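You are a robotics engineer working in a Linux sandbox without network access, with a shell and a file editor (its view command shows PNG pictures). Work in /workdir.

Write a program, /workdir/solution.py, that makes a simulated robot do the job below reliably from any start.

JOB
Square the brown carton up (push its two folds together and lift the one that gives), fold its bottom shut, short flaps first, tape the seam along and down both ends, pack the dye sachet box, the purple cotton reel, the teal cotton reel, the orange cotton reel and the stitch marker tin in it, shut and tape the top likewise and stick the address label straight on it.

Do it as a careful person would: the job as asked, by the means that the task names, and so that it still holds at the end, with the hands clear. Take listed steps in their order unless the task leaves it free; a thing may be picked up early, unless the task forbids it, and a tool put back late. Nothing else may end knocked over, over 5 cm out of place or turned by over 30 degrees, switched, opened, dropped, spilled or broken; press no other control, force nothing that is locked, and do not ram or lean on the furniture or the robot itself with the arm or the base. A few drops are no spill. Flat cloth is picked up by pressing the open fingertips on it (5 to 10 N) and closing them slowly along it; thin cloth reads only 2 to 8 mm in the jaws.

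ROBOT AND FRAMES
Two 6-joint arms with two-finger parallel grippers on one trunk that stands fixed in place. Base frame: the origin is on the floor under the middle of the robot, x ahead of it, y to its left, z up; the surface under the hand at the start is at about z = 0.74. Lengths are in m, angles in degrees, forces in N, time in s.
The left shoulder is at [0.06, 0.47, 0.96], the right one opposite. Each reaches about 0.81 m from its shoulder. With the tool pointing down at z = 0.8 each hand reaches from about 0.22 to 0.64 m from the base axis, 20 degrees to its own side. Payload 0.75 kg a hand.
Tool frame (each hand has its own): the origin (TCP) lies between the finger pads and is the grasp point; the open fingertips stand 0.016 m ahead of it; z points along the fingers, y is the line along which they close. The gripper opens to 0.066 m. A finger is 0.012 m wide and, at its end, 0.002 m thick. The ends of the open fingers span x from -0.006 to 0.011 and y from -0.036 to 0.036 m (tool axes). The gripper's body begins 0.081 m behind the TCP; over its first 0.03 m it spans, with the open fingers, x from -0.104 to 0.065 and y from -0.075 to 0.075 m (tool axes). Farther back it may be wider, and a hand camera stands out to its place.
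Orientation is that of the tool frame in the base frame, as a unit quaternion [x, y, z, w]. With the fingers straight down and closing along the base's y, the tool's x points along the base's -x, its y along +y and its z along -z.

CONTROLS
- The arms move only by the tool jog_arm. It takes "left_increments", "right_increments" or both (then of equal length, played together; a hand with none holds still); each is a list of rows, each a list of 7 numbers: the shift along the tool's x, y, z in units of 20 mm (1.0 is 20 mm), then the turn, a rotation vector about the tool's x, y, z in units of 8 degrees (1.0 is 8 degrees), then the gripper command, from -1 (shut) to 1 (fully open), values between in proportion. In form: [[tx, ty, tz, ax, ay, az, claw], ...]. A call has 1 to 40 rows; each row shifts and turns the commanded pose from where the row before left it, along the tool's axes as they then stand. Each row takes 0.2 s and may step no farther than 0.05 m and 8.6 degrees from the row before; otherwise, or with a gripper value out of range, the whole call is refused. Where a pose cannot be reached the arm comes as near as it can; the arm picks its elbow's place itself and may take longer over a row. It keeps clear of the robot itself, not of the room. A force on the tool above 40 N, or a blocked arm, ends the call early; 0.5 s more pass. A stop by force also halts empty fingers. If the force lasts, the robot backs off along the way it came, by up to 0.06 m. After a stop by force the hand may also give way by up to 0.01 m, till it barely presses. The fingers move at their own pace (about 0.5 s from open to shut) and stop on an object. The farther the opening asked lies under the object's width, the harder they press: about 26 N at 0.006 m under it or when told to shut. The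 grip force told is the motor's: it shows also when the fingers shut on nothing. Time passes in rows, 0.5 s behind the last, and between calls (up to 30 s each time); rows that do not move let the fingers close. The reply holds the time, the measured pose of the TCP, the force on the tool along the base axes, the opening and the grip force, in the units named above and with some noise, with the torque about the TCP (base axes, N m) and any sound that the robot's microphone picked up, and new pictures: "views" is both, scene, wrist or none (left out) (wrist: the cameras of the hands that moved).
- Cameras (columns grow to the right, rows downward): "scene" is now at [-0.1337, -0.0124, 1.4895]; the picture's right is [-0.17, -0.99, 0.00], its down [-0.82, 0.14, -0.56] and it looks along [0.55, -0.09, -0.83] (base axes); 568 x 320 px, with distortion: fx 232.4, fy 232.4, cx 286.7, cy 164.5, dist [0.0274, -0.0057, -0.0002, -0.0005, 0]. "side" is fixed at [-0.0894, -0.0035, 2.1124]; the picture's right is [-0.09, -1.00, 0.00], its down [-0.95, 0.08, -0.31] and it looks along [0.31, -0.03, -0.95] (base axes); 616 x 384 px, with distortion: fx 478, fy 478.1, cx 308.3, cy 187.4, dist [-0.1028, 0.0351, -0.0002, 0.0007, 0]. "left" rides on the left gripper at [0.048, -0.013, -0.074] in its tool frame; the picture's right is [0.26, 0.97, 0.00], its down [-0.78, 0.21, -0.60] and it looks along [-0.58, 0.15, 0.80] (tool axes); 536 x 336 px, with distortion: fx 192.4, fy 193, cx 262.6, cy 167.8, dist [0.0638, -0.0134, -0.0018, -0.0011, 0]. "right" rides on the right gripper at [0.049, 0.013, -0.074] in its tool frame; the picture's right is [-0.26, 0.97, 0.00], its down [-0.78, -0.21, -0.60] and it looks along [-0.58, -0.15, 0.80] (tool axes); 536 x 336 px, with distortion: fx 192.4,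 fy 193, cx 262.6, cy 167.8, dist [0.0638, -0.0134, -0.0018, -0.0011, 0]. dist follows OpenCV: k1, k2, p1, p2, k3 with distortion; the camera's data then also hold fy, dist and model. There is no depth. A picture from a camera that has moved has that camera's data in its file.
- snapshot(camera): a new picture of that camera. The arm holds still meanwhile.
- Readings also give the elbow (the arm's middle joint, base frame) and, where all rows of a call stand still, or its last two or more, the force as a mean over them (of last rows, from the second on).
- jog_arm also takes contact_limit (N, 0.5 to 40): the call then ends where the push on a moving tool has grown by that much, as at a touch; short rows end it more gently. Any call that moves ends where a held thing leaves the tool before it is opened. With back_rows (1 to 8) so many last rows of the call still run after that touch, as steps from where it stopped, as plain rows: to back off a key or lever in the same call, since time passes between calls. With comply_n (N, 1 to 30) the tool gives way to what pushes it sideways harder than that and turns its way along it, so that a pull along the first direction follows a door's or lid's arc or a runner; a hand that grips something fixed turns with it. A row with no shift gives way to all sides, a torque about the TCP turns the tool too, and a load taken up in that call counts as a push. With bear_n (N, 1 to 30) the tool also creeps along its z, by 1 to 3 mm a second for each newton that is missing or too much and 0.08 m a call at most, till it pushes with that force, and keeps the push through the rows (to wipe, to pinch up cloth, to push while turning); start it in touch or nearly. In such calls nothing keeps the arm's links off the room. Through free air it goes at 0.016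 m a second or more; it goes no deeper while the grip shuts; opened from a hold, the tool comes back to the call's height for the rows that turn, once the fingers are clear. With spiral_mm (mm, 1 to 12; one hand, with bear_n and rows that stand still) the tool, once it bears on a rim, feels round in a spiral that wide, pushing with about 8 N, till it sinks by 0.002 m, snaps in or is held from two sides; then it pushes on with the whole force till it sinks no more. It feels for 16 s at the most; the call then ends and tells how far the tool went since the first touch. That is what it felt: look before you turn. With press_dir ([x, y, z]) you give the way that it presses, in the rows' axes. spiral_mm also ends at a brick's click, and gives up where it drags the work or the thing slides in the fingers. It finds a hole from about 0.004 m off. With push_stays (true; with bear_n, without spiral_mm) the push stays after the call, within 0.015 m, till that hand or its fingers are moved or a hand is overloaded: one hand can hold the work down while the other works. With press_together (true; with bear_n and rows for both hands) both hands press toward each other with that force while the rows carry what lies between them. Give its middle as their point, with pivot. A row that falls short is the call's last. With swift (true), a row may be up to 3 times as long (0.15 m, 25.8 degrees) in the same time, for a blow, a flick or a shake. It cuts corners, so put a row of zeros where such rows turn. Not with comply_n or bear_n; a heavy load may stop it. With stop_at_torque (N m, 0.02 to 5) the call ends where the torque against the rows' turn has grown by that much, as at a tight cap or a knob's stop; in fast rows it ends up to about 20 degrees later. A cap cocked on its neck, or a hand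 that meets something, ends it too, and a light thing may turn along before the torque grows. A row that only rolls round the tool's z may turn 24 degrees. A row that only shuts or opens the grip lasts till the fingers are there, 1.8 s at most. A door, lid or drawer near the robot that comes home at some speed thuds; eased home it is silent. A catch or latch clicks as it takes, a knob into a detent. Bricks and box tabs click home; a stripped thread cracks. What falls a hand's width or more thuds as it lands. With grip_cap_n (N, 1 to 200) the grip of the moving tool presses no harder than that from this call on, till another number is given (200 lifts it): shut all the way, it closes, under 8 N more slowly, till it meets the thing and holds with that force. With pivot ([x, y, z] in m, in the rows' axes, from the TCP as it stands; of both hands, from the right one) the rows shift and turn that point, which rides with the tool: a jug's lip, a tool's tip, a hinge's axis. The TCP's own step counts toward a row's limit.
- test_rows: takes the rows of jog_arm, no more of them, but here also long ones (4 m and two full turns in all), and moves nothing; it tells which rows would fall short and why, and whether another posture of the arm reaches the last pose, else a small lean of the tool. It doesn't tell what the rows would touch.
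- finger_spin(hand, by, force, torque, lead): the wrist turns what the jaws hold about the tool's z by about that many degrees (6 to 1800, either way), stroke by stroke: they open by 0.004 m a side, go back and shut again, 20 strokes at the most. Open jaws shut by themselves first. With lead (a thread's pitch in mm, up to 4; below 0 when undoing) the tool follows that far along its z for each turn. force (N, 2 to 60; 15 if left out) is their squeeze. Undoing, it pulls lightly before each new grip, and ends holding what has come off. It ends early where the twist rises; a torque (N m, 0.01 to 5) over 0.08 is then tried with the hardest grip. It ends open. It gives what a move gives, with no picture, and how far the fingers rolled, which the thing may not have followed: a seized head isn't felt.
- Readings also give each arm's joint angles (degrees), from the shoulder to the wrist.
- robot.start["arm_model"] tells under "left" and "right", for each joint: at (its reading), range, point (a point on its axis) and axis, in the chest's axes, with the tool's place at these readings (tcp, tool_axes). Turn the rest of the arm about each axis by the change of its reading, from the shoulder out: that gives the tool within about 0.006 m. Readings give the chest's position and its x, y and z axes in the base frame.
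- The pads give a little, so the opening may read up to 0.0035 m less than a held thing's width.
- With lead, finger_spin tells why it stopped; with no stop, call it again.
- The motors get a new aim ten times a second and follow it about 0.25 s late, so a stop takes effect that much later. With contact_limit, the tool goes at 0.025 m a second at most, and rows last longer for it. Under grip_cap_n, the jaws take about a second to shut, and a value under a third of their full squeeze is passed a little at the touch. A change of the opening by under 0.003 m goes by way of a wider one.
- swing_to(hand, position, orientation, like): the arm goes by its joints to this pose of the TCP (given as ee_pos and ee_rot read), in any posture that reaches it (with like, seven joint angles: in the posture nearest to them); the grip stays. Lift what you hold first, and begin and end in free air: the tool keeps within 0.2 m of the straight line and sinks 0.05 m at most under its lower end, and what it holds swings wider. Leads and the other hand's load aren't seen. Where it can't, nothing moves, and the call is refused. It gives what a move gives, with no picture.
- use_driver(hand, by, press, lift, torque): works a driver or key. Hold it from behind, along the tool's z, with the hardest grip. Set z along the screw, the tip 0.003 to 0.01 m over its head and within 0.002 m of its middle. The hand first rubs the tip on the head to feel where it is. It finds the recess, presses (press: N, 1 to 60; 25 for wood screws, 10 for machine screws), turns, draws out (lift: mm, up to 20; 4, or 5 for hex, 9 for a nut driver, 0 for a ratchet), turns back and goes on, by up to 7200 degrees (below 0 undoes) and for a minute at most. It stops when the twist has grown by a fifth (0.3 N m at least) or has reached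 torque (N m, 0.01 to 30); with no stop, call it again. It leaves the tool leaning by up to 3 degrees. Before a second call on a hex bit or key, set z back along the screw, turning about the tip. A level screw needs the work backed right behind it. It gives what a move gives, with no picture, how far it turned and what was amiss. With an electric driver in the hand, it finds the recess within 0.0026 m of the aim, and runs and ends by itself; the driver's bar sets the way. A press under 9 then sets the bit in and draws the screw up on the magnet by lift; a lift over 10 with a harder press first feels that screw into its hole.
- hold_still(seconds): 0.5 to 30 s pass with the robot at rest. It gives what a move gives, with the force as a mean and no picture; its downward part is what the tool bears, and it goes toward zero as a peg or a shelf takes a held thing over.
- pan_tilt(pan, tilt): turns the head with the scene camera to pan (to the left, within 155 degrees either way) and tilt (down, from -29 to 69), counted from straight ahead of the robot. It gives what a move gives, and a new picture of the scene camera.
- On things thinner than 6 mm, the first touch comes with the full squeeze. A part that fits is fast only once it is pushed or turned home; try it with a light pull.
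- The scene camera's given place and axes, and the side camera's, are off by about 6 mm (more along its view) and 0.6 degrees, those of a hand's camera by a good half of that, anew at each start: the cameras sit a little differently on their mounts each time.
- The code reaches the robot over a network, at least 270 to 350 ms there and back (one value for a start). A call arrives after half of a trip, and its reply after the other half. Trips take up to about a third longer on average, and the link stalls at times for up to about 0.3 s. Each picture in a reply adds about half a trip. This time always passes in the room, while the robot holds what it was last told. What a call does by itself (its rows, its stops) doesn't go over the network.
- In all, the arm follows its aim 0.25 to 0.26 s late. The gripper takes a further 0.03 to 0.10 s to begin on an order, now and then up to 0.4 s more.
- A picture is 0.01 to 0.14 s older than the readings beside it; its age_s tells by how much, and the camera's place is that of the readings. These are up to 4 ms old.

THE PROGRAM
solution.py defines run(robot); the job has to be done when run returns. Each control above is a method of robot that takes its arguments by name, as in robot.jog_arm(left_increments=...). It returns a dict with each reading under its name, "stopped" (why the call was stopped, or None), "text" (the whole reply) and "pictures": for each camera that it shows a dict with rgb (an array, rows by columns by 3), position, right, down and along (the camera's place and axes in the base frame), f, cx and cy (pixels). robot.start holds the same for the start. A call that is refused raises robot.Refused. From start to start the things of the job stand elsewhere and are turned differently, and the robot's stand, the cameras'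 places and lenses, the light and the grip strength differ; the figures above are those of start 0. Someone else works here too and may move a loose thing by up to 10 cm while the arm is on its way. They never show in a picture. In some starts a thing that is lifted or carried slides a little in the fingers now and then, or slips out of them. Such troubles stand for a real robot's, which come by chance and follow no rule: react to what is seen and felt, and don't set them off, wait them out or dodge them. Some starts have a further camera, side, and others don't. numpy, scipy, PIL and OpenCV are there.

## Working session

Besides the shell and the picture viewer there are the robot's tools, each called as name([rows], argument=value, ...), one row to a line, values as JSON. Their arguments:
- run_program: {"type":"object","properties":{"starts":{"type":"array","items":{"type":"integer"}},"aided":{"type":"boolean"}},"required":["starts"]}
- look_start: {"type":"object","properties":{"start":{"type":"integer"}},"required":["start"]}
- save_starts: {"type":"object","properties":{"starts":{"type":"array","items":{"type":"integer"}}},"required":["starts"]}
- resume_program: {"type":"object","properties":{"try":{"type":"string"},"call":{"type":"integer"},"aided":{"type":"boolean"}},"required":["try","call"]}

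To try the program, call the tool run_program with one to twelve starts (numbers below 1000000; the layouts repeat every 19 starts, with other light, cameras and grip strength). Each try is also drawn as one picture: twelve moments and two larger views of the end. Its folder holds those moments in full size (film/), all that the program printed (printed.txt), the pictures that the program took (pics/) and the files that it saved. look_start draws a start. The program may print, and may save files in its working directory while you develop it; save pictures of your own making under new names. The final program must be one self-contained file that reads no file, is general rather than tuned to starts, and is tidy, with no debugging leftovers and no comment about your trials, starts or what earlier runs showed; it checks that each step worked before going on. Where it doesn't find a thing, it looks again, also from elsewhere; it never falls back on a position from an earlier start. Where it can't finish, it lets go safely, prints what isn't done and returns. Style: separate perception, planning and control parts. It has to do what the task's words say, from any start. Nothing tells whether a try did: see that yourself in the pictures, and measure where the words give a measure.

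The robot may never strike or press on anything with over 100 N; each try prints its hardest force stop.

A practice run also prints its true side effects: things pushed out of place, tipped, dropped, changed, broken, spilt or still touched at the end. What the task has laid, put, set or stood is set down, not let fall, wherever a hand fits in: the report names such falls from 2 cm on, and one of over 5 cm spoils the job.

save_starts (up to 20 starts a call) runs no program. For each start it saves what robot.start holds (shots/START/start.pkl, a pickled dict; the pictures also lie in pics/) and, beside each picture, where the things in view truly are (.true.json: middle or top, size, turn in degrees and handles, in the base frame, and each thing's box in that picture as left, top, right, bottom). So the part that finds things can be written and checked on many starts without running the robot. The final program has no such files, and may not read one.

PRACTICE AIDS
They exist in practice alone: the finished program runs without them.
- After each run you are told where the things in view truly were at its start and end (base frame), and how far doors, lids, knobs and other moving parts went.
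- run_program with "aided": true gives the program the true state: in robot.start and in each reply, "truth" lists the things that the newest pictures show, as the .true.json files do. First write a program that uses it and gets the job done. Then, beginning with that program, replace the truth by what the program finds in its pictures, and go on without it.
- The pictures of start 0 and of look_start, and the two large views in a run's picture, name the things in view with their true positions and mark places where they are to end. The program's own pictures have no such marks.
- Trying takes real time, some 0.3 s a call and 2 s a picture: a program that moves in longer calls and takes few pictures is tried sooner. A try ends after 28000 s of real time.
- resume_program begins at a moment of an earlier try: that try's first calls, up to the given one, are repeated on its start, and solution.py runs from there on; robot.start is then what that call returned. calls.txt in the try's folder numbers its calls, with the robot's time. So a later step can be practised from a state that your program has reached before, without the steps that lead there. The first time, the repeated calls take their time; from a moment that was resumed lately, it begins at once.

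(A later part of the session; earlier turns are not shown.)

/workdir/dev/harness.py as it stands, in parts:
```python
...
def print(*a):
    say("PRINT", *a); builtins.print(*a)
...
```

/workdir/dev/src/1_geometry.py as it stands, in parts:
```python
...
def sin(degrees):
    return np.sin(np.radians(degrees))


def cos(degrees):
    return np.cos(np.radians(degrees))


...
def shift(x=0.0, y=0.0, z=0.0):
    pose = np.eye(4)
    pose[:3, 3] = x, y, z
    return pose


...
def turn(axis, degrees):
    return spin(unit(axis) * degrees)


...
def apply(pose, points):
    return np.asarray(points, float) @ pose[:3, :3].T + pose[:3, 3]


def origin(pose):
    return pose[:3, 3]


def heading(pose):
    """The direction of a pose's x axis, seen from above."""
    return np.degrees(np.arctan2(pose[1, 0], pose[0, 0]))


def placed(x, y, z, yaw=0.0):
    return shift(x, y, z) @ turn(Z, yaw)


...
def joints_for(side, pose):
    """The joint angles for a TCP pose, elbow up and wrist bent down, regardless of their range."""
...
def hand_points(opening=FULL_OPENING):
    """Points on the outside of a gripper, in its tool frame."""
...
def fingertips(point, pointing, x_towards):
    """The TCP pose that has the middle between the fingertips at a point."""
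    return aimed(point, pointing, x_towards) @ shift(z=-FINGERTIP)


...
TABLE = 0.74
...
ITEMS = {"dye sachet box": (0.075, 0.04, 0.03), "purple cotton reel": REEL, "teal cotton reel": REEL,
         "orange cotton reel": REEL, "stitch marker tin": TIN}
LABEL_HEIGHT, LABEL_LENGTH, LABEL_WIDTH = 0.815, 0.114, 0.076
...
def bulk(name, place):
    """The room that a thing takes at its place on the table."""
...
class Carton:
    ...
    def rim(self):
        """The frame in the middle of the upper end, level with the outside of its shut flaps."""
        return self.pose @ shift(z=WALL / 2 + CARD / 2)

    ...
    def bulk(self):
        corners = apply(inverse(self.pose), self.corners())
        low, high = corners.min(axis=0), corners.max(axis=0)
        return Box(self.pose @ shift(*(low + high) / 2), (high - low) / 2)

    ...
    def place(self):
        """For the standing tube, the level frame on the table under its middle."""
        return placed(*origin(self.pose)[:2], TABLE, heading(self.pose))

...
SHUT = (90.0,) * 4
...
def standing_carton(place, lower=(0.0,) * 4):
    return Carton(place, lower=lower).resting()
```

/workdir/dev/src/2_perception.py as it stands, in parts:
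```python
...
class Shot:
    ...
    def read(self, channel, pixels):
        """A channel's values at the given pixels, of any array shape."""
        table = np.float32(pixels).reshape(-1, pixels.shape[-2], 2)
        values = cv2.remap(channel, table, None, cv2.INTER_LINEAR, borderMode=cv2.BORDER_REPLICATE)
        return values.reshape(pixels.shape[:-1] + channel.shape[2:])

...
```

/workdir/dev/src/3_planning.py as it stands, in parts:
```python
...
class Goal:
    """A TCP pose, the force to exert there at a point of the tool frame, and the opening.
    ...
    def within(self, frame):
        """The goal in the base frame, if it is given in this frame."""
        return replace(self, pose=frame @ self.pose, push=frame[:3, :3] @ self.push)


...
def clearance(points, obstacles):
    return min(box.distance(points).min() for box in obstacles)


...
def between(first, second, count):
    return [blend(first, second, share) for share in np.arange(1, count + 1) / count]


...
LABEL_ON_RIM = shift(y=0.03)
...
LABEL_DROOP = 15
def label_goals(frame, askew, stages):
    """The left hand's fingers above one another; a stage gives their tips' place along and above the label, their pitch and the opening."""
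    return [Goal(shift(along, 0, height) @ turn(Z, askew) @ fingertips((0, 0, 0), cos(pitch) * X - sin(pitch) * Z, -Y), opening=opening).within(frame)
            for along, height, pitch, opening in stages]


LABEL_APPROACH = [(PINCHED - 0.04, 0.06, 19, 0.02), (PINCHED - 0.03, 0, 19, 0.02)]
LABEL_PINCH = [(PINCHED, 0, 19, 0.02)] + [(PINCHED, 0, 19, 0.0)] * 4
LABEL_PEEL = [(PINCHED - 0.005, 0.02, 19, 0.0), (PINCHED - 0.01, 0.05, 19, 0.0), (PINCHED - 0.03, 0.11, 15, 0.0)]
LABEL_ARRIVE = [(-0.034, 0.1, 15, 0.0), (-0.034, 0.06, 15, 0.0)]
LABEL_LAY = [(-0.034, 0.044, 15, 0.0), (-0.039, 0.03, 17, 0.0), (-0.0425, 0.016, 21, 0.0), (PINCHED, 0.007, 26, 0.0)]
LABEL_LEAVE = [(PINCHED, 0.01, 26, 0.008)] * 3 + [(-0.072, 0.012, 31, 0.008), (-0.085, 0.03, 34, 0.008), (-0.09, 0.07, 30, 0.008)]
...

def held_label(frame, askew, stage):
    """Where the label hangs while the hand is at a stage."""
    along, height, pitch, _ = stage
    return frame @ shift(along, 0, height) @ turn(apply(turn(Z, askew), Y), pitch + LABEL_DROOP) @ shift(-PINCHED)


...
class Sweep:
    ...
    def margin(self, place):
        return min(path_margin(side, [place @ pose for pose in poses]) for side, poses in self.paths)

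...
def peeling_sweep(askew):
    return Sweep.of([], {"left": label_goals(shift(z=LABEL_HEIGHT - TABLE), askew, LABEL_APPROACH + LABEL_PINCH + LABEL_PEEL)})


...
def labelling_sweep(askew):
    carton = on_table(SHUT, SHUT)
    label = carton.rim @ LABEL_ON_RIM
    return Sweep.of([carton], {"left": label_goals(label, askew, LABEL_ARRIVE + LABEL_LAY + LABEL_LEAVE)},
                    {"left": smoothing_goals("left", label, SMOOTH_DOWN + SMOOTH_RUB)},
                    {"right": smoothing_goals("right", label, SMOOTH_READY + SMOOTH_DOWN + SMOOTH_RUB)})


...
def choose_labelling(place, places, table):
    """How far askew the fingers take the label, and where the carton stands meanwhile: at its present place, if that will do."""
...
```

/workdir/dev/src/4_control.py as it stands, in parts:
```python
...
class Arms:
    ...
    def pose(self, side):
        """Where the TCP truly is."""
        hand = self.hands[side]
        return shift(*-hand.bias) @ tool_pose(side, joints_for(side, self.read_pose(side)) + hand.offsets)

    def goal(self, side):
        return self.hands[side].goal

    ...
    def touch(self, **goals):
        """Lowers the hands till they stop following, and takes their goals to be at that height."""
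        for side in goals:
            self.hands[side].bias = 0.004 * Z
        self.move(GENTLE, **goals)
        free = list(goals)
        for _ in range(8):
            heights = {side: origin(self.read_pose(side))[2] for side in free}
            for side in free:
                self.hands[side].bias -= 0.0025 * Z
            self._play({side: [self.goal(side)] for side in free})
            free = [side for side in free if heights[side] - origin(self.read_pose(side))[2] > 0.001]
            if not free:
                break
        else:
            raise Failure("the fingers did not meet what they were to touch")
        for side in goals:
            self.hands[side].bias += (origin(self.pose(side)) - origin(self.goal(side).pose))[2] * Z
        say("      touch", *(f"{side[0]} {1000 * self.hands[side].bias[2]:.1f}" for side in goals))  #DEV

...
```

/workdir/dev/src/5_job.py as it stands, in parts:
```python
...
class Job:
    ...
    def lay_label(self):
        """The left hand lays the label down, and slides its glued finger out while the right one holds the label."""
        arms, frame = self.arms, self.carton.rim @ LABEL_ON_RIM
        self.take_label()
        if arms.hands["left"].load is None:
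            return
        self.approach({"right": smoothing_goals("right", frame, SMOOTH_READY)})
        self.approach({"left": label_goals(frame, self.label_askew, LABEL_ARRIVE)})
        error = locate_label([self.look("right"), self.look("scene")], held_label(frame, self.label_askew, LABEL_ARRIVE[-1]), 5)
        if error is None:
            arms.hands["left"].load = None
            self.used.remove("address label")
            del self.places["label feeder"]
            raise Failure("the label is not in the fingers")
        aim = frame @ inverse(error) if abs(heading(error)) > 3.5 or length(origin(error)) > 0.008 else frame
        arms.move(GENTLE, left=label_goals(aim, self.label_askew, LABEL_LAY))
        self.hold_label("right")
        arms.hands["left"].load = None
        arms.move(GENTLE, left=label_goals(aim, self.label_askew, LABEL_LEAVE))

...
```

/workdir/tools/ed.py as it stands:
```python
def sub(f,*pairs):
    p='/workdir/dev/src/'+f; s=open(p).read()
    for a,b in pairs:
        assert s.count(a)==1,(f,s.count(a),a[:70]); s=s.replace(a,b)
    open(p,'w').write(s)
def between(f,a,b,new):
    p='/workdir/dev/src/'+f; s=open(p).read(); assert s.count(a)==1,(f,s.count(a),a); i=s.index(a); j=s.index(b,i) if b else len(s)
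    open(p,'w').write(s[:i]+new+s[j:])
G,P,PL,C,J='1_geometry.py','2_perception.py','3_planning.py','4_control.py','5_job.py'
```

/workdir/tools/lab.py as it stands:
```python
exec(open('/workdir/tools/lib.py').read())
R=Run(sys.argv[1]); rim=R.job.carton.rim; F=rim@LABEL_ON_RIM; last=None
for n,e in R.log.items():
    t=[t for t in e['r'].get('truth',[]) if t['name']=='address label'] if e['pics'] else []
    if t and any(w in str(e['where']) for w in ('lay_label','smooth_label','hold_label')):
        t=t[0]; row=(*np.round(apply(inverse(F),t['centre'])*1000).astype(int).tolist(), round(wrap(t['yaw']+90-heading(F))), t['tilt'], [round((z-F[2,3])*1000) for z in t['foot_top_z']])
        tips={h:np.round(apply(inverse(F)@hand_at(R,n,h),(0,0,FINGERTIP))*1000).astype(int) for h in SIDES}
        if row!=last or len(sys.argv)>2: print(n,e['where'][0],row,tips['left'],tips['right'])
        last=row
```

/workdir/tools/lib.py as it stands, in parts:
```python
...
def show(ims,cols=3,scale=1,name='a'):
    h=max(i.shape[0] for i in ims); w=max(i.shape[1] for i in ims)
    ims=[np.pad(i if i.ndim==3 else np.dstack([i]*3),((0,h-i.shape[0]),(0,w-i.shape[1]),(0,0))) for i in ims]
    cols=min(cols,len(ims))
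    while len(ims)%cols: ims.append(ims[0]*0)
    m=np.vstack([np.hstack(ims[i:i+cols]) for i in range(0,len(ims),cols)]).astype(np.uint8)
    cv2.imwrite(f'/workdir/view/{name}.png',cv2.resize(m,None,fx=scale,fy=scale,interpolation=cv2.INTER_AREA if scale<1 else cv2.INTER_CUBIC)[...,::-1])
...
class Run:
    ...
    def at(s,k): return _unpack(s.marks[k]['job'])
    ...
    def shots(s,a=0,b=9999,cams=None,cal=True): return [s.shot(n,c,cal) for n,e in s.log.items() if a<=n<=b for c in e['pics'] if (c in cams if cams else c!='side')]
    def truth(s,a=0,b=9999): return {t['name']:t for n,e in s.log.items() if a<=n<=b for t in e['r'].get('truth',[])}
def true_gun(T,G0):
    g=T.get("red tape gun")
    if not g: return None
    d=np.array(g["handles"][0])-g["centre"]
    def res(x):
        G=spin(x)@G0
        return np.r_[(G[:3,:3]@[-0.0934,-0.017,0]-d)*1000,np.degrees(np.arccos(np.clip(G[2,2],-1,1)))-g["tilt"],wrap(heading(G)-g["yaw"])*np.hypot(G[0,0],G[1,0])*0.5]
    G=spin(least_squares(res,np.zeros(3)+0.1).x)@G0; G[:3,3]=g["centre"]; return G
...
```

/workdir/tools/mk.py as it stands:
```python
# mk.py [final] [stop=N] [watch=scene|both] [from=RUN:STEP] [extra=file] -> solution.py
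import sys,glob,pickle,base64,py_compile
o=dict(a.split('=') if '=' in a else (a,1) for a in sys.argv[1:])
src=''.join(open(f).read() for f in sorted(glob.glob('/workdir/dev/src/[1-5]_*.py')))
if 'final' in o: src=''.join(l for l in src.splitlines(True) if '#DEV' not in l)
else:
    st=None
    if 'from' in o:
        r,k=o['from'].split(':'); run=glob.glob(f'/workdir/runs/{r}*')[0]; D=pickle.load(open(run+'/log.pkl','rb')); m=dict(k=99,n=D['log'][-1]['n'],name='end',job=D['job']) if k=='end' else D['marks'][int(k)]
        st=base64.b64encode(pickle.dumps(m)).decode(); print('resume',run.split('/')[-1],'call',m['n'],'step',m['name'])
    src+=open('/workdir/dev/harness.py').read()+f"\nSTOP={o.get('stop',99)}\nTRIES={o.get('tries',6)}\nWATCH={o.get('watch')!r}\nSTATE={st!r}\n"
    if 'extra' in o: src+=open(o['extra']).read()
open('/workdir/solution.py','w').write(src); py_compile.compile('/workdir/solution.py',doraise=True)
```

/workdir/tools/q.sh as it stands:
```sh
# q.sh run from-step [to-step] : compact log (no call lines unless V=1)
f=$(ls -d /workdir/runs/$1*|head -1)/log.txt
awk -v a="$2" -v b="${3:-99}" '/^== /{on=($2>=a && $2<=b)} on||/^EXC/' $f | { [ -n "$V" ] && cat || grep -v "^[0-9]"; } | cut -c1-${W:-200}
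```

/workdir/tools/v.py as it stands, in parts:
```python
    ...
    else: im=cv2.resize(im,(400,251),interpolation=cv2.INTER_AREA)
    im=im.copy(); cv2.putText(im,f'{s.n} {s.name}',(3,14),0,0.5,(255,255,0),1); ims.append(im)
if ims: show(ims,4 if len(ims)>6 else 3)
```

View /workdir/view/a.png

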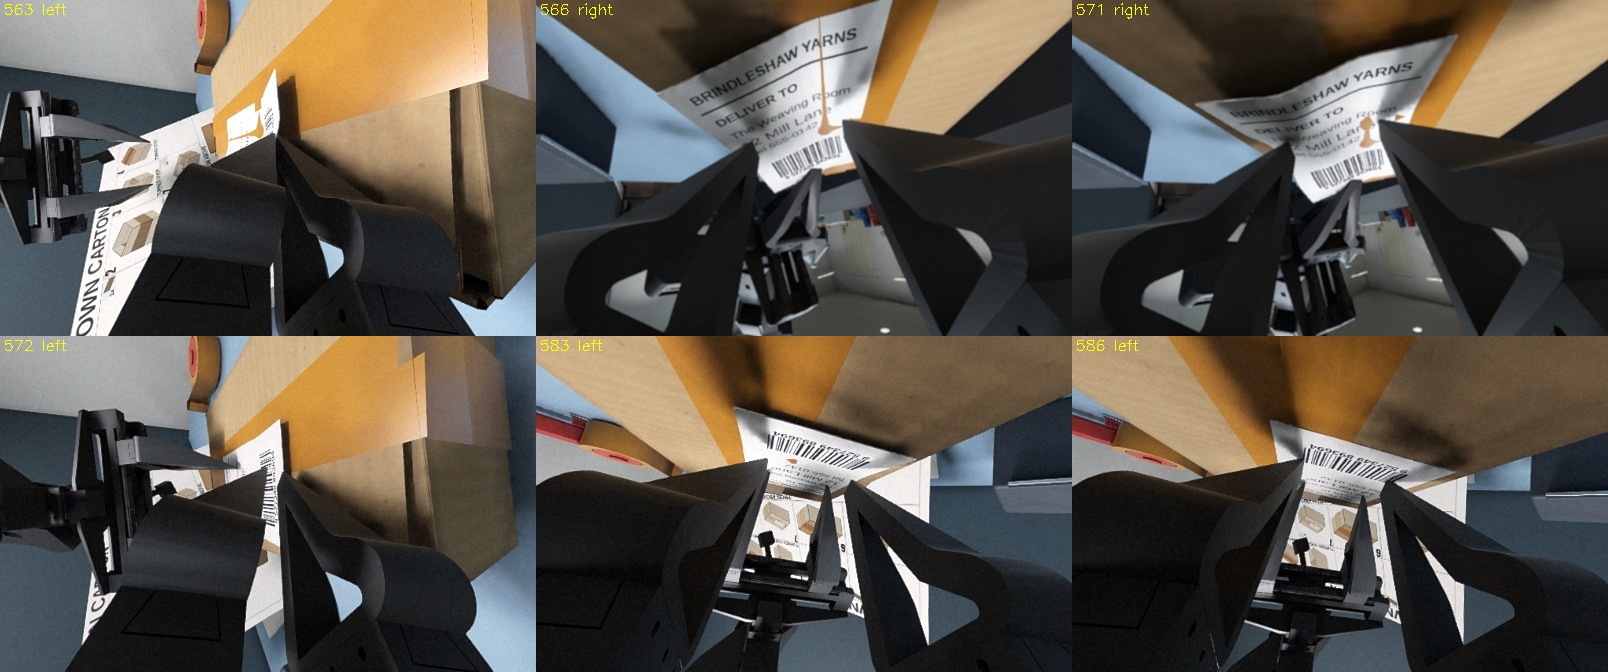

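```bash
cd /workdir; cat > /tmp/e.py <<'E'
exec(open('/workdir/tools/ed.py').read())
sub(PL,("""Goal(shift(along, 0, height) @ turn(Z, askew) @ fingertips((0, 0, 0), cos(pitch) * X - sin(pitch) * Z, -Y), opening=opening)""",
"""Goal(shift(along, 0, height) @ turn(Y, pitch) @ turn(Z, askew) @ fingertips((0, 0, 0), X, -Y), opening=opening)"""),
("def held_label(frame, askew, stage):","def held_label(frame, stage):"),
("turn(apply(turn(Z, askew), Y), pitch + LABEL_DROOP)","turn(Y, pitch + LABEL_DROOP)"))
sub(J,("held_label(frame, self.label_askew, LABEL_ARRIVE[-1])","held_label(frame, LABEL_ARRIVE[-1])"))
E
python3 /tmp/e.py; cat > /tmp/a.py <<'E'
exec(open('/workdir/tools/lib.py').read())
for r in ('091_start16','091_start13','091_start3','091_start9'):
    R=Run(r); J=R.at(1); f=J.places['address label']; print(r,origin(f),heading(f))
    for a in range(0,-51,-10):
        P=[f@g.pose for g in label_goals(shift(z=LABEL_HEIGHT-TABLE),a,LABEL_APPROACH+LABEL_PINCH+LABEL_PEEL)]
        Q=np.array([joints_for('left',p) for p in P])
        c=standing_carton(placed(0.36,-0.21,TABLE,-42),SHUT); c=replace(c,upper=SHUT)
        L=[g.pose for g in label_goals(c.rim@LABEL_ON_RIM,a,LABEL_LAY+LABEL_LEAVE)]
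        hp=hand_points(0.008); 
        print(a,'margin %.1f'%peeling_sweep(a).margin(f),Q.min(0).round(),Q.max(0).round(),'table %.3f'%(min(apply(p,hand_points(0.02))[:,2].min() for p in P)-TABLE),'carton',[round(1000*clearance(apply(p,hp),[c.bulk()])) for p in L[3:]], 'lab margin %.1f'%labelling_sweep(a).margin(c.place()))
    print(choose_labelling(J.stations.top,{k:v for k,v in J.places.items() if k not in ITEMS},J.table))
E
python3 /tmp/a.py
```

```text
091_start16 [ 0.526 -0.011  0.74 ] 16.5
0 margin -13.0 [  67.   66.   25.  -76.   80. -172.] [  71.   79.   34.  -72.   85. -166.] table 0.034 carton [1, 4, 4, 4, 6, 24, 64] lab margin -5.4
-10 margin 0.6 [  67.   54.   54.  -81.   66. -159.] [  71.   65.   58.  -78.   72. -151.] table 0.033 carton [0, 3, 3, 3, 6, 24, 64] lab margin 5.0
-20 margin 7.2 [  65.   47.   69.  -93.   56. -149.] [  70.   59.   73.  -88.   61. -139.] table 0.030 carton [-1, 2, 2, 2, 5, 24, 63] lab margin -3.3
-30 margin 11.5 [  63.   41.   80. -109.   49. -138.] [  68.   55.   84. -101.   52. -125.] table 0.027 carton [-4, -1, -1, -1, 5, 23, 63] lab margin 6.3
-40 margin 14.0 [  60.   38.   88. -129.   43. -124.] [  65.   52.   92. -118.   48. -109.] table 0.023 carton [-4, -2, -2, -2, 1, 22, 60] lab margin 8.6
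-50 margin 14.9 [  56.   36.   92. -150.   41. -107.] [  61.   51.   98. -139.   47.  -93.] table 0.019 carton [-6, -3, -3, -3, 0, 16, 54] lab margin 8.6
(-40, array([[ 0.7431,  0.6691,  0.    ,  0.36  ],
       [-0.6691,  0.7431,  0.    , -0.21  ],
       [ 0.    ,  0.    ,  1.    ,  0.74  ],
       [ 0.    ,  0.    ,  0.    ,  1.    ]]))
091_start13 [ 0.483  -0.0266  0.74  ] 6.000000000000001
0 margin 2.6 [  71.   51.   58.  -80.   70. -159.] [  75.   63.   63.  -77.   76. -151.] table 0.034 carton [1, 4, 4, 4, 6, 24, 64] lab margin -5.4
-10 margin 9.3 [  70.   44.   73.  -90.   59. -150.] [  74.   57.   77.  -85.   65. -140.] table 0.033 carton [0, 3, 3, 3, 6, 24, 64] lab margin 5.0
-20 margin 13.7 [  68.   39.   84. -105.   52. -140.] [  73.   52.   88.  -98.   56. -127.] table 0.030 carton [-1, 2, 2, 2, 5, 24, 63] lab margin -3.3
-30 margin 16.6 [  65.   35.   92. -123.   45. -127.] [  70.   49.   97. -113.   50. -113.] table 0.027 carton [-4, -1, -1, -1, 5, 23, 63] lab margin 6.3
-40 margin 17.9 [  61.   32.   97. -144.   42. -112.] [  66.   48.  103. -133.   48.  -98.] table 0.023 carton [-4, -2, -2, -2, 1, 22, 60] lab margin 8.6
-50 margin 4.6 [  56.   31.  100. -165.   41.  -94.] [  61.   48.  107. -156.   50.  -83.] table 0.019 carton [-6, -3, -3, -3, 0, 16, 54] lab margin 8.6
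(-40, array([[ 0.7771,  0.6293,  0.    ,  0.38  ],
       [-0.6293,  0.7771,  0.    , -0.19  ],
       [ 0.    ,  0.    ,  1.    ,  0.74  ],
       [ 0.    ,  0.    ,  0.    ,  1.    ]]))
091_start3 [0.47   0.0302 0.74  ] 0.0
0 margin 16.2 [  70.   36.   88.  -92.   63. -144.] [  74.   50.   93.  -86.   68. -133.] table 0.034 carton [1, 4, 4, 4, 6, 24, 64] lab margin -5.4
-10 margin 20.1 [  68.   31.   98. -106.   55. -135.] [  73.   46.  103.  -98.   59. -122.] table 0.033 carton [0, 3, 3, 3, 6, 24, 64] lab margin 5.0
-20 margin 22.7 [  64.   27.  105. -123.   49. -124.] [  70.   43.  111. -113.   54. -110.] table 0.030 carton [-1, 2, 2, 2, 5, 24, 63] lab margin -3.3
-30 margin 24.0 [  60.   25.  111. -143.   47. -111.] [  66.   42.  117. -132.   53.  -97.] table 0.027 carton [-4, -1, -1, -1, 5, 23, 63] lab margin 6.3
-40 margin 6.5 [  55.   23.  114. -163.   45.  -95.] [  60.   42.  121. -154.   55.  -84.] table 0.023 carton [-4, -2, -2, -2, 1, 22, 60] lab margin 8.6
-50 margin -180.0 [  49.   24.  115. -178.   47.  -80.] [ 54.  43. 123. 179.  59. -74.] table 0.019 carton [-6, -3, -3, -3, 0, 16, 54] lab margin 8.6
(-10, array([[ 0.8387,  0.5446,  0.    ,  0.36  ],
       [-0.5446,  0.8387,  0.    , -0.17  ],
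       [ 0.    ,  0.    ,  1.    ,  0.74  ],
       [ 0.    ,  0.    ,  0.    ,  1.    ]]))
091_start9 [0.464  0.2312 0.74  ] 0.0
0 margin 32.5 [  57.   12.  133. -118.   61. -119.] [  64.   34.  139. -106.   66. -101.] table 0.034 carton [1, 4, 4, 4, 6, 24, 64] lab margin -5.4
-10 margin 28.3 [  52.    8.  139. -137.   59. -110.] [  59.   32.  146. -123.   67.  -91.] table 0.033 carton [0, 3, 3, 3, 6, 24, 64] lab margin 5.0
-20 margin 13.9 [  44.    6.  143. -156.   56.  -99.] [  52.   33.  151. -144.   71.  -84.] table 0.030 carton [-1, 2, 2, 2, 5, 24, 63] lab margin -3.3
-30 margin -6.0 [  35.    6.  144. -176.   56.  -87.] [  42.   34.  154. -168.   76.  -80.] table 0.027 carton [-4, -1, -1, -1, 5, 23, 63] lab margin 6.3
-40 margin 0.8 [ 26.   7. 144. 164.  59. -78.] [ 31.  36. 154. 169.  80. -75.] table 0.023 carton [-4, -2, -2, -2, 1, 22, 60] lab margin 8.6
-50 margin 21.1 [ 18.  10. 140. 145.  64. -77.] [ 21.  38. 151. 149.  81. -68.] table 0.019 carton [-6, -3, -3, -3, 0, 16, 54] lab margin 8.6
(0, array([[ 0.8387,  0.5446,  0.    ,  0.35  ],
       [-0.5446,  0.8387,  0.    , -0.105 ],
       [ 0.    ,  0.    ,  1.    ,  0.74  ],
       [ 0.    ,  0.    ,  0.    ,  1.    ]]))
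```

```bash
cd /workdir; cat > /tmp/e.py <<'E'
exec(open('/workdir/tools/ed.py').read())
between(PL,"def label_goals(","LABEL_APPROACH = ",'''def label_goals(frame, askew, stages):
    """The left hand's fingers above one another; a stage gives their tips' place along and above the label, their pitch and the opening.

    They pitch about the label's cross axis, so that they do not twist it when they hold it askew.
    """
    grip = turn(Y, abs(askew) / 8) @ turn(Z, askew) @ fingertips((0, 0, 0), X, -Y)
    return [Goal(shift(along, 0, height) @ turn(Y, pitch) @ grip, opening=opening).within(frame)
            for along, height, pitch, opening in stages]


''')
E
python3 /tmp/e.py; sed -n '/^def label_goals/,/^LABEL_PINCH/p' dev/src/3_planning.py; python3 /tmp/a.py | grep -v "^ \|^-50" | cut -c1-14,75-200 | head -16; python3 tools/mk.py tries=1 from=091_start16:15 stop=18 watch=both
```

```text
def label_goals(frame, askew, stages):
    """The left hand's fingers above one another; a stage gives their tips' place along and above the label, their pitch and the opening.

    They pitch about the label's cross axis, so that they do not twist it when they hold it askew.
    """
    grip = turn(Y, abs(askew) / 8) @ turn(Z, askew) @ fingertips((0, 0, 0), X, -Y)
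    return [Goal(shift(along, 0, height) @ turn(Y, pitch) @ grip, opening=opening).within(frame)
            for along, height, pitch, opening in stages]


LABEL_APPROACH = [(PINCHED - 0.04, 0.06, 19, 0.02), (PINCHED - 0.03, 0, 19, 0.02)]
LABEL_PINCH = [(PINCHED, 0, 19, 0.02)] + [(PINCHED, 0, 19, 0.0)] * 4
091_start16 [ 
0 margin -13.072.   85. -166.] table 0.034 carton [1, 4, 4, 4, 6, 24, 64] lab margin -5.4
-10 margin 1.177.   72. -152.] table 0.035 carton [0, 3, 3, 3, 6, 24, 64] lab margin -2.8
-20 margin 8.385.   60. -140.] table 0.035 carton [0, 3, 3, 3, 6, 24, 63] lab margin -7.2
-30 margin 13.-97.   49. -126.] table 0.033 carton [-1, 2, 2, 2, 5, 23, 63] lab margin 4.5
-40 margin 15.114.   43. -108.] table 0.030 carton [-2, -1, -1, -1, 4, 23, 63] lab margin 8.6
(-40, array([[
091_start13 [ 
0 margin 2.6 [.   76. -151.] table 0.034 carton [1, 4, 4, 4, 6, 24, 64] lab margin -5.4
-10 margin 9.884.   64. -141.] table 0.035 carton [0, 3, 3, 3, 6, 24, 64] lab margin -2.8
-20 margin 14.-95.   54. -129.] table 0.035 carton [0, 3, 3, 3, 6, 24, 63] lab margin -7.2
-30 margin 18.110.   46. -114.] table 0.033 carton [-1, 2, 2, 2, 5, 23, 63] lab margin 4.5
-40 margin 19.130.   43.  -96.] table 0.030 carton [-2, -1, -1, -1, 4, 23, 63] lab margin 8.6
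(-40, array([[
091_start3 [0.
0 margin 16.2 6.   68. -133.] table 0.034 carton [1, 4, 4, 4, 6, 24, 64] lab margin -5.4
resume 091_start16 call 515 step take the label
```

resume_program(try="091_start16", call=515, aided=true)

```text
start 16: the program ran to its end; ended at 1329 s after 58 calls; force stops 0; side effects: none; picture: runs/093_start16/film.png
truly, at the start (base frame, m): brown carton middle [0.343, -0.254, 0.742], turned -86.0 degrees; dye sachet box middle [0.274, 0.121, 0.755], turned -52.0 degrees; brown carton inside top [0.299, -0.257, 0.818], turned -86.0 degrees; purple cotton reel middle [0.356, -0.051, 0.761], turned 141.0 degrees; teal cotton reel middle [0.42, 0.211, 0.761], turned 5.0 degrees; orange cotton reel middle [0.364, 0.099, 0.761], turned 16.0 degrees; stitch marker tin middle [0.263, -0.082, 0.753], turned 171.0 degrees; address label middle [0.525, -0.014, 0.815], turned -74.0 degrees; brown carton back wall middle [0.353, -0.404, 0.751], turned to 178.0 degrees (shut 90.0, open 0.0); brown carton back top flap middle [0.442, -0.398, 0.751], turned to 0.0 degrees (shut 90.0, open 0.0); brown carton left wall middle [0.341, -0.219, 0.748], turned to 2.0 degrees (shut 90.0, open 0.0); brown carton front top flap middle [0.432, -0.248, 0.742], turned to 0.0 degrees (shut 90.0, open 0.0); brown carton left top flap middle [0.426, -0.213, 0.748], turned to 0.0 degrees (shut 90.0, open 0.0); brown carton back bottom flap middle [0.264, -0.409, 0.751], turned to 0.0 degrees (shut 90.0, open 0.0); brown carton front bottom flap middle [0.255, -0.26, 0.742], turned to 0.0 degrees (shut 90.0, open 0.0); brown carton left bottom flap middle [0.256, -0.225, 0.748], turned to 0.0 degrees (shut 90.0, open 0.0)
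truly, at the end (base frame, m): brown carton middle [0.406, -0.137, 0.792], turned -42.0 degrees; dye sachet box middle [0.317, -0.202, 0.761], turned -132.0 degrees; brown carton inside top [0.355, -0.193, 0.748], turned -42.0 degrees; purple cotton reel middle [0.346, -0.244, 0.767], turned 98.0 degrees; teal cotton reel middle [0.385, -0.196, 0.767], turned 55.0 degrees; orange cotton reel middle [0.372, -0.143, 0.767], turned 140.0 degrees; stitch marker tin middle [0.375, -0.173, 0.801], turned -19.0 degrees; address label middle [0.377, -0.171, 0.845], turned -132.0 degrees; brown carton back top flap middle [0.333, -0.226, 0.843], turned to 90.6 degrees (shut 90.0, open 0.0); brown carton left top flap middle [0.302, -0.144, 0.83], turned to 104.0 degrees (shut 90.0, open 0.0); brown carton front top flap middle [0.381, -0.165, 0.843], turned to 90.7 degrees (shut 90.0, open 0.0); brown carton back wall middle [0.308, -0.255, 0.792], turned to 92.5 degrees (shut 90.0, open 0.0); brown carton right top flap middle [0.412, -0.247, 0.83], turned to 103.8 degrees (shut 90.0, open 0.0); brown carton left wall middle [0.274, -0.121, 0.792], turned to 87.5 degrees (shut 90.0, open 0.0); brown carton right wall middle [0.44, -0.271, 0.792], turned to 87.5 degrees (shut 90.0, open 0.0); brown carton left bottom flap middle [0.303, -0.145, 0.745], turned to 89.7 degrees (shut 90.0, open 0.0)
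truly, parts that move: brown carton back wall turns from 90 (shut) to 0 (open) degrees: 178 at the start, 45 to 178 on the way, 92.5 at the end; brown carton back top flap turns from 90 (shut) to 0 (open) degrees: 0 at the start, -78.6 to 90.7 on the way, 90.6 at the end; brown carton left wall turns from 90 (shut) to 0 (open) degrees: 2 at the start, 2 to 135.1 on the way, 87.5 at the end; brown carton front top flap turns from 90 (shut) to 0 (open) degrees: 0 at the start, -74.3 to 90.7 on the way, 90.7 at the end; brown carton left top flap turns from 90 (shut) to 0 (open) degrees: 0 at the start, 0 to 172 on the way, 104 at the end; brown carton back bottom flap turns from 90 (shut) to 0 (open) degrees: 0 at the start, 0 to 90.7 on the way, 90.1 at the end; brown carton front bottom flap turns from 90 (shut) to 0 (open) degrees: 0 at the start, 0 to 90.7 on the way, 90.1 at the end; brown carton left bottom flap turns from 90 (shut) to 0 (open) degrees: 0 at the start, 0 to 172 on the way, 89.7 at the end
```

```bash
cd /workdir; python3 tools/lab.py 093; grep "touch\|label fit\|askew\|PRINT\|EXC" runs/093*/log.txt
```

```text
541 approach:1967 (-19, 186, 61, 60, 34, [32, 90]) [-40 154  85] [107   1  75]
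542 approach:1968 (-19, 186, 62, 60, 34, [33, 91]) [-40 154  86] [107   1  75]
545 approach:1967 (5, -3, 73, 1, 35, [43, 103]) [-36   1  99] [107   1  74]
546 approach:1968 (5, -3, 34, 1, 36, [3, 64]) [-36   1  60] [107   1  74]
547 look:1994 (5, -3, 34, 1, 35, [4, 64]) [-36   1  60] [107   1  74]
549 lay_label:2411 (-3, -3, 9, 0, 2, [0, 19]) [-52   2  14] [107   1  73]
553 hold_label:2419 (-3, -3, 9, 0, 1, [0, 19]) [-51   2  14] [17  1  5]
555 lay_label:2414 (-5, -4, 1, 0, 1, [0, 2]) [-101    3   73] [17  1  5]
557 approach:1967 (-6, -3, 1, 0, 1, [0, 2]) [-21  -1  65] [17  1  5]
561 hold_label:2419 (-5, -4, 1, 0, 1, [0, 2]) [-22  -1   6] [17  1  5]
564 smooth_label:2430 (-4, -3, 1, 0, 1, [0, 2]) [-21   1   6] [16  1 20]
   askew -40 [ 0.36 -0.19] False
      touch r 0.1
   askew -40 [ 0.36 -0.19] True
      label fit [ 0.009   0.0005 -0.0019  1.512   0.3959 -0.715 ] [28, 39] 67
      touch r 1.9
      touch l 1.8
      label fit [-0.0025  0.0013 -0.0001 -0.6261 -0.0002  0.0225] [90, 70, 50] 210
```

```bash
cd /workdir; cat runs/0{73,78,83,91}*/log.txt | grep "^      touch" | tr ' ' '\n' | grep -E "^-?[0-9]" | python3 -c "
import sys,numpy as np
v=np.array([float(x) for x in sys.stdin]); print(len(v),np.percentile(v,[0,1,5,50,95,99,100]))"; V=1 W=220 tools/q.sh 091_start4 14 18 | grep -v "lane\|>> roller\|before in\|confirm" | tail -50
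```

```text
172 [-5.2   -3.68  -2.245  0.45   3.5    4.516 12.3  ]
466 t1070 travel:1958 jog_ | r [ 0.444 -0.514  1.03 ] e[ 31 103  99] r67.5 o0.0000
    TEXT heard: thud
    TEXT stopped in row 24 (right hand): the held thing left the tool; the commanded pose is now the measured one
PRINT Trying again: stopped in row 24 (right hand): the held thing left the tool.
   @ tape:2324 lay_tape:2352 put_back:2137
PRINT The tape gun has slipped from the fingers.
471 t1083 look_at:2102 jog_ | l [0.302 0.581 1.059] e[ 2  1 -1] r0.5 | r [ 0.299 -0.58   1.061] e[-1  0  1] r0.2
   carton [ 0.3583 -0.099   0.792 ] -35.4 93.4 [90. 90. 90. 90.]
    address label None 0.30
    tape gun None 0.26
    tape gun None 0.35
    tape gun None 0.16
    tape gun None 0.26
    tape gun None 0.32
    tape gun None 0.00
    tape gun None 0.00
    tape gun None -0.00
    tape gun None 0.00
    tape gun None 0.00
PRINT Trying again: the tape gun is nowhere to be seen.
   @ take_stock:2030 seek_missing:2050 seek:2063
500 t1144 look_at:2102 jog_ | l [0.301 0.58  1.059] e[ 1  0 -1] r0.2 | r [ 0.299 -0.579  1.059] e[-1  1 -1] r0.3
   carton [ 0.3584 -0.0988  0.792 ] -35.5 93.8 [90. 90. 90. 90.]
    address label None 0.31
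    tape gun None 0.26
    tape gun None 0.34
    tape gun None 0.16
    tape gun None 0.30
    tape gun None 0.32
    tape gun None 0.00
    tape gun None 0.00
    tape gun None -0.00
    tape gun None 0.00
    tape gun None 0.00
PRINT Trying again: the tape gun is nowhere to be seen.
   @ take_stock:2030 seek_missing:2050 seek:2063
529 t1205 look_at:2102 jog_ | l [0.299 0.577 1.059] e[-1 -3 -1] r0.4 | r [ 0.3  -0.58  1.06] e[0 0 0] r0.1
   carton [ 0.3584 -0.0989  0.792 ] -35.3 93.6 [90. 90. 90. 90.]
    address label None 0.30
    tape gun None 0.26
    tape gun None 0.34
    tape gun None 0.17
    tape gun None 0.29
    tape gun None 0.32
    tape gun None 0.00
    tape gun None 0.00
    tape gun None -0.00
    tape gun None 0.00
    tape gun None 0.00
EXC Failure the tape gun is nowhere to be seen @ take_stock:2030 seek_missing:2050 seek:2063
```

```bash
cd /workdir; cat > /tmp/e.py <<'E'
exec(open('/workdir/tools/ed.py').read())
between(PL,"def label_goals(","LABEL_APPROACH = ",'''def label_goals(frame, askew, stages):
    """The left hand's fingers above one another; a stage gives their tips' place along and above the label, their pitch and the opening.

    They pitch about the label's cross axis, so that they do not twist it when they hold it askew.
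    """
    grip = turn(Z, askew) @ fingertips((0, 0, 0), X, -Y)
    return [Goal(shift(along, 0, height) @ turn(Y, pitch + (pitch - 15) * abs(askew) / 90) @ grip, opening=opening).within(frame)
            for along, height, pitch, opening in stages]


''')
sub(C,("""            self.hands[side].bias += (origin(self.pose(side)) - origin(self.goal(side).pose))[2] * Z
""","""            hand = self.hands[side]
            hand.bias = min((hand.bias + origin(self.pose(side)) - origin(hand.goal.pose))[2], 0.006) * Z
"""))
E
python3 /tmp/e.py; cat > /tmp/a.py <<'E'
exec(open('/workdir/tools/lib.py').read())
R=Run('091_start4')
ims=[]
for s in R.shots(471,492,('right','scene'))[:9]:
    im=s.rgb.copy(); cv2.putText(im,f'{s.n} {s.name}',(3,14),0,0.5,(255,255,0),1); ims.append(im)
show(ims,3)
print({k:v for k,v in R.truth(471,492).items() if 'gun' in k or 'tape' in k})
print(R.truth(0,60).get('red tape gun'))
E
python3 /tmp/a.py
```

```text
{'red tape gun': {'name': 'red tape gun', 'centre': [0.335, -0.385, 0.767], 'size': [0.307, 0.125, 0.058], 'yaw': 46.0, 'tilt': 176, 'foot_top_z': [0.727, 0.808], 'handles': [[0.257, -0.44, 0.761]]}}
{'name': 'red tape gun', 'centre': [0.465, -0.608, 0.769], 'size': [0.307, 0.125, 0.058], 'yaw': 1.0, 'tilt': 0, 'foot_top_z': [0.74, 0.798], 'handles': [[0.372, -0.626, 0.769]]}
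```

View /workdir/view/a.png

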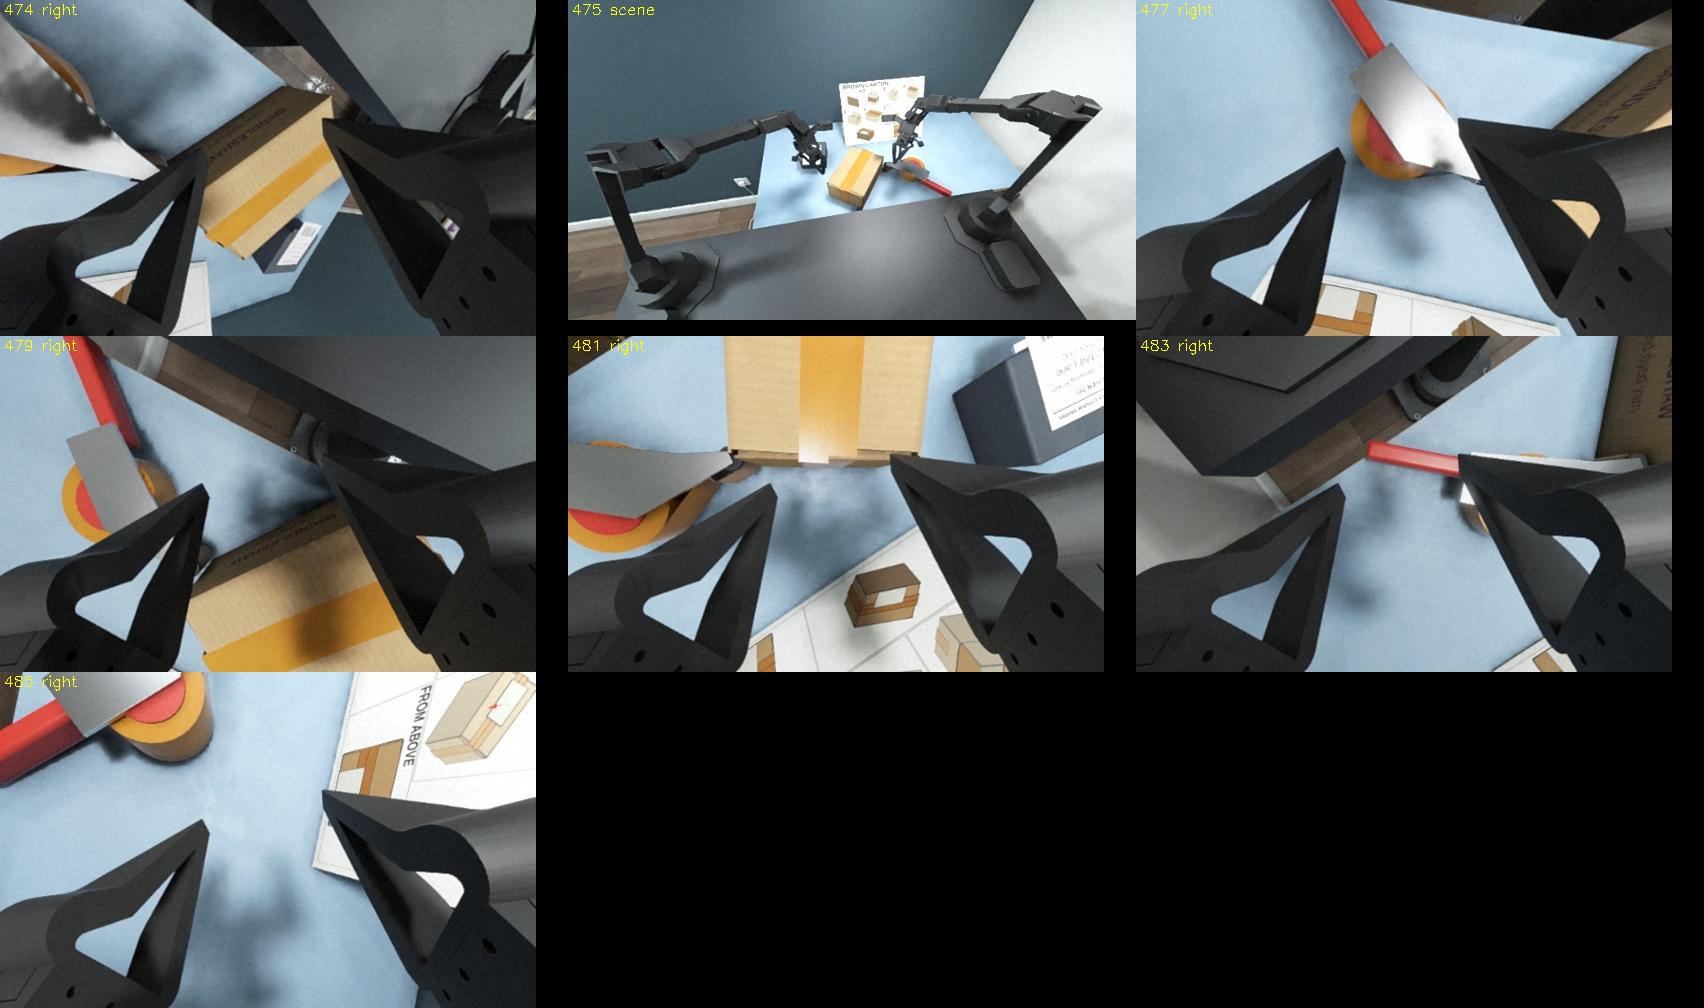

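```bash
cd /workdir; grep -B3 -A2 "TEXT stopped.*held thing left" runs/*/log.txt | cut -c1-190 | grep -v "^--" | grep -v "TRUE\|lane" | sed 's/runs\///; s/\/log.txt//' | tail -70
```

```text
063_start0-73 t158 pick:1906 jog_ | l [0.534 0.048 0.772] e[ 3 -4  7] r1.9
063_start0-74 t160 take:1871 jog_ | l [0.538 0.051 0.771] e[ 6 -1  6] r1.7 o0.0469
063_start0-75 t162 take:1878 jog_ | l [0.533 0.051 0.827] e[ 1 -1  3] r0.7 o0.0000
063_start0:    TEXT stopped in row 7 (left hand): the held thing left the tool; the commanded pose is now the measured one
063_start0-76 t163 take:1878 swin | l [0.533 0.051 0.828] e[0 0 0] r0.2 o0.0000
063_start0-77 t164 take:1878 swin | r [ 0.299 -0.575  1.066] e[0 0 0] r0.0
071_start3-      before in 0.999 around 0.03
071_start3-194 t425 fold_short_flaps:2177 jog_ | l [0.313 0.107 0.913] e[ 1 -2  5] r1.1 o0.0580 | r [ 0.326 -0.104  0.913] e[5 1 5] r1.1 o0.0577
071_start3-195 t428 fold_short_flaps:2178 jog_ | l [0.313 0.109 0.911] e[ 1 -1  4] r0.6 o0.0114 | r [ 0.324 -0.107  0.909] e[ 4 -1  1] r1.2 o0.0099
071_start3:    TEXT stopped in row 5 (left hand): the held thing left the tool; the commanded pose is now the measured one
071_start3-196 t430 fold_short_flaps:2178 swin | l [0.313 0.107 0.912] e[ 1 -2  1] r0.6 o0.0133
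071_start3:    TEXT stopped (left hand): the held thing left the tool; the commanded pose is now the measured one
071_start3-197 t431 fold_short_flaps:2178 swin | r [ 0.326 -0.108  0.909] e[ 2 -1  0] r0.5 o0.0109
071_start3-PRINT Trying again: stopped in row 5 (left hand): the held thing left the tool.
073_start0-389 t884 take_gun:2250 jog_ | r [ 0.452 -0.61   0.757] e[ 1  0 -4] r0.5
073_start0-390 t886 take:2072 jog_ | r [ 0.453 -0.611  0.757] e[ 3 -1 -4] r0.5 o0.0217
073_start0-391 t889 take:2078 jog_ | r [ 0.457 -0.613  0.839] e[  6  -2 -92] r1.7 o0.0000
073_start0:    TEXT stopped in row 10 (right hand): the held thing left the tool; the commanded pose is now the measured one
073_start0-392 t890 take:2078 swin | l [0.305 0.042 0.942] e[0 0 0] r0.2
073_start0-393 t891 take:2078 swin | r [ 0.458 -0.612  0.839] e[1 0 1] r0.6 o0.0000
078_start5-      before in 0.999 around 0.03
078_start5-224 t467 fold_short_flaps:2253 jog_ | l [0.311 0.095 0.912] e[ 2 -2  5] r1.0 o0.0581 | r [ 0.312 -0.115  0.911] e[4 2 3] r1.1 o0.0583
078_start5-225 t470 fold_short_flaps:2254 jog_ | l [0.31  0.096 0.91 ] e[ 2 -2  2] r1.0 o0.0132 | r [ 0.314 -0.119  0.908] e[ 5 -1  1] r1.4 o0.0111
078_start5:    TEXT stopped in row 5 (right hand): the held thing left the tool; the commanded pose is now the measured one
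078_start5-226 t471 fold_short_flaps:2254 swin | l [0.31  0.096 0.91 ] e[-1  0  0] r0.3 o0.0132
078_start5:    TEXT stopped (right hand): the held thing left the tool; the commanded pose is now the measured one
078_start5-227 t472 fold_short_flaps:2254 swin | r [ 0.313 -0.119  0.908] e[-1  0  0] r0.5 o0.0108
078_start5:    TEXT stopped (left hand): the held thing left the tool; the commanded pose is now the measured one
078_start5-PRINT Trying again: stopped in row 5 (right hand): the held thing left the tool.
078_start5-   @ <lambda>:1919 fold_short_flaps:2254 move:1787
083_start16-   >> roller [-164   -1   39] believed [-149    0   51] lean 30 []
083_start16-227 t515 lay_tape:2345 jog_ | l [ 0.398 -0.008  0.987] e[4 3 3] r0.5
083_start16-228 t520 travel:1960 jog_ | r [ 0.407 -0.571  1.002] e[ 86 150  71] r74.1 o0.0000
083_start16:    TEXT stopped in row 20 (right hand): the held thing left the tool; the commanded pose is now the measured one
083_start16-PRINT Trying again: stopped in row 20 (right hand): the held thing left the tool.
083_start16-   @ tape:2318 lay_tape:2346 put_back:2138
091_start16-382 t862 take:2121 jog_ | l [0.585 0.221 0.84 ] e[ 0 -2  1] r0.5 o0.0465
091_start16-383 t864 travel:1958 jog_ | l [0.587 0.115 0.971] e[235  92   3] r39.6 o0.0000
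091_start16-    TEXT heard: thud
091_start16:    TEXT stopped in row 7 (left hand): the held thing left the tool; the commanded pose is now the measured one
091_start16-PRINT Trying again: stopped in row 7 (left hand): the held thing left the tool.
091_start16-   @ pack:2180 set_down:2126 travel:1958
091_start17-366 t836 take_gun:2309 jog_ | r [ 0.422 -0.603  0.763] e[3 0 2] r0.7
091_start17-367 t838 take:2115 jog_ | r [ 0.42  -0.603  0.764] e[1 0 3] r0.8 o0.0216
091_start17-368 t841 take:2121 jog_ | r [ 0.425 -0.602  0.854] e[  6   1 -77] r1.5 o0.0000
091_start17:    TEXT stopped in row 11 (right hand): the held thing left the tool; the commanded pose is now the measured one
091_start17-369 t842 take:2121 swin | l [0.307 0.043 0.943] e[0 1 1] r0.2
091_start17-370 t843 take:2121 swin | r [ 0.426 -0.603  0.854] e[ 0 -1  0] r0.4 o0.0000
091_start4-465 t1065 lay_tape:2351 jog_ | l [ 0.409 -0.009  0.916] e[1 0 7] r0.7
091_start4-466 t1070 travel:1958 jog_ | r [ 0.444 -0.514  1.03 ] e[ 31 103  99] r67.5 o0.0000
091_start4-    TEXT heard: thud
091_start4:    TEXT stopped in row 24 (right hand): the held thing left the tool; the commanded pose is now the measured one
091_start4-PRINT Trying again: stopped in row 24 (right hand): the held thing left the tool.
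091_start4-   @ tape:2324 lay_tape:2352 put_back:2137
```

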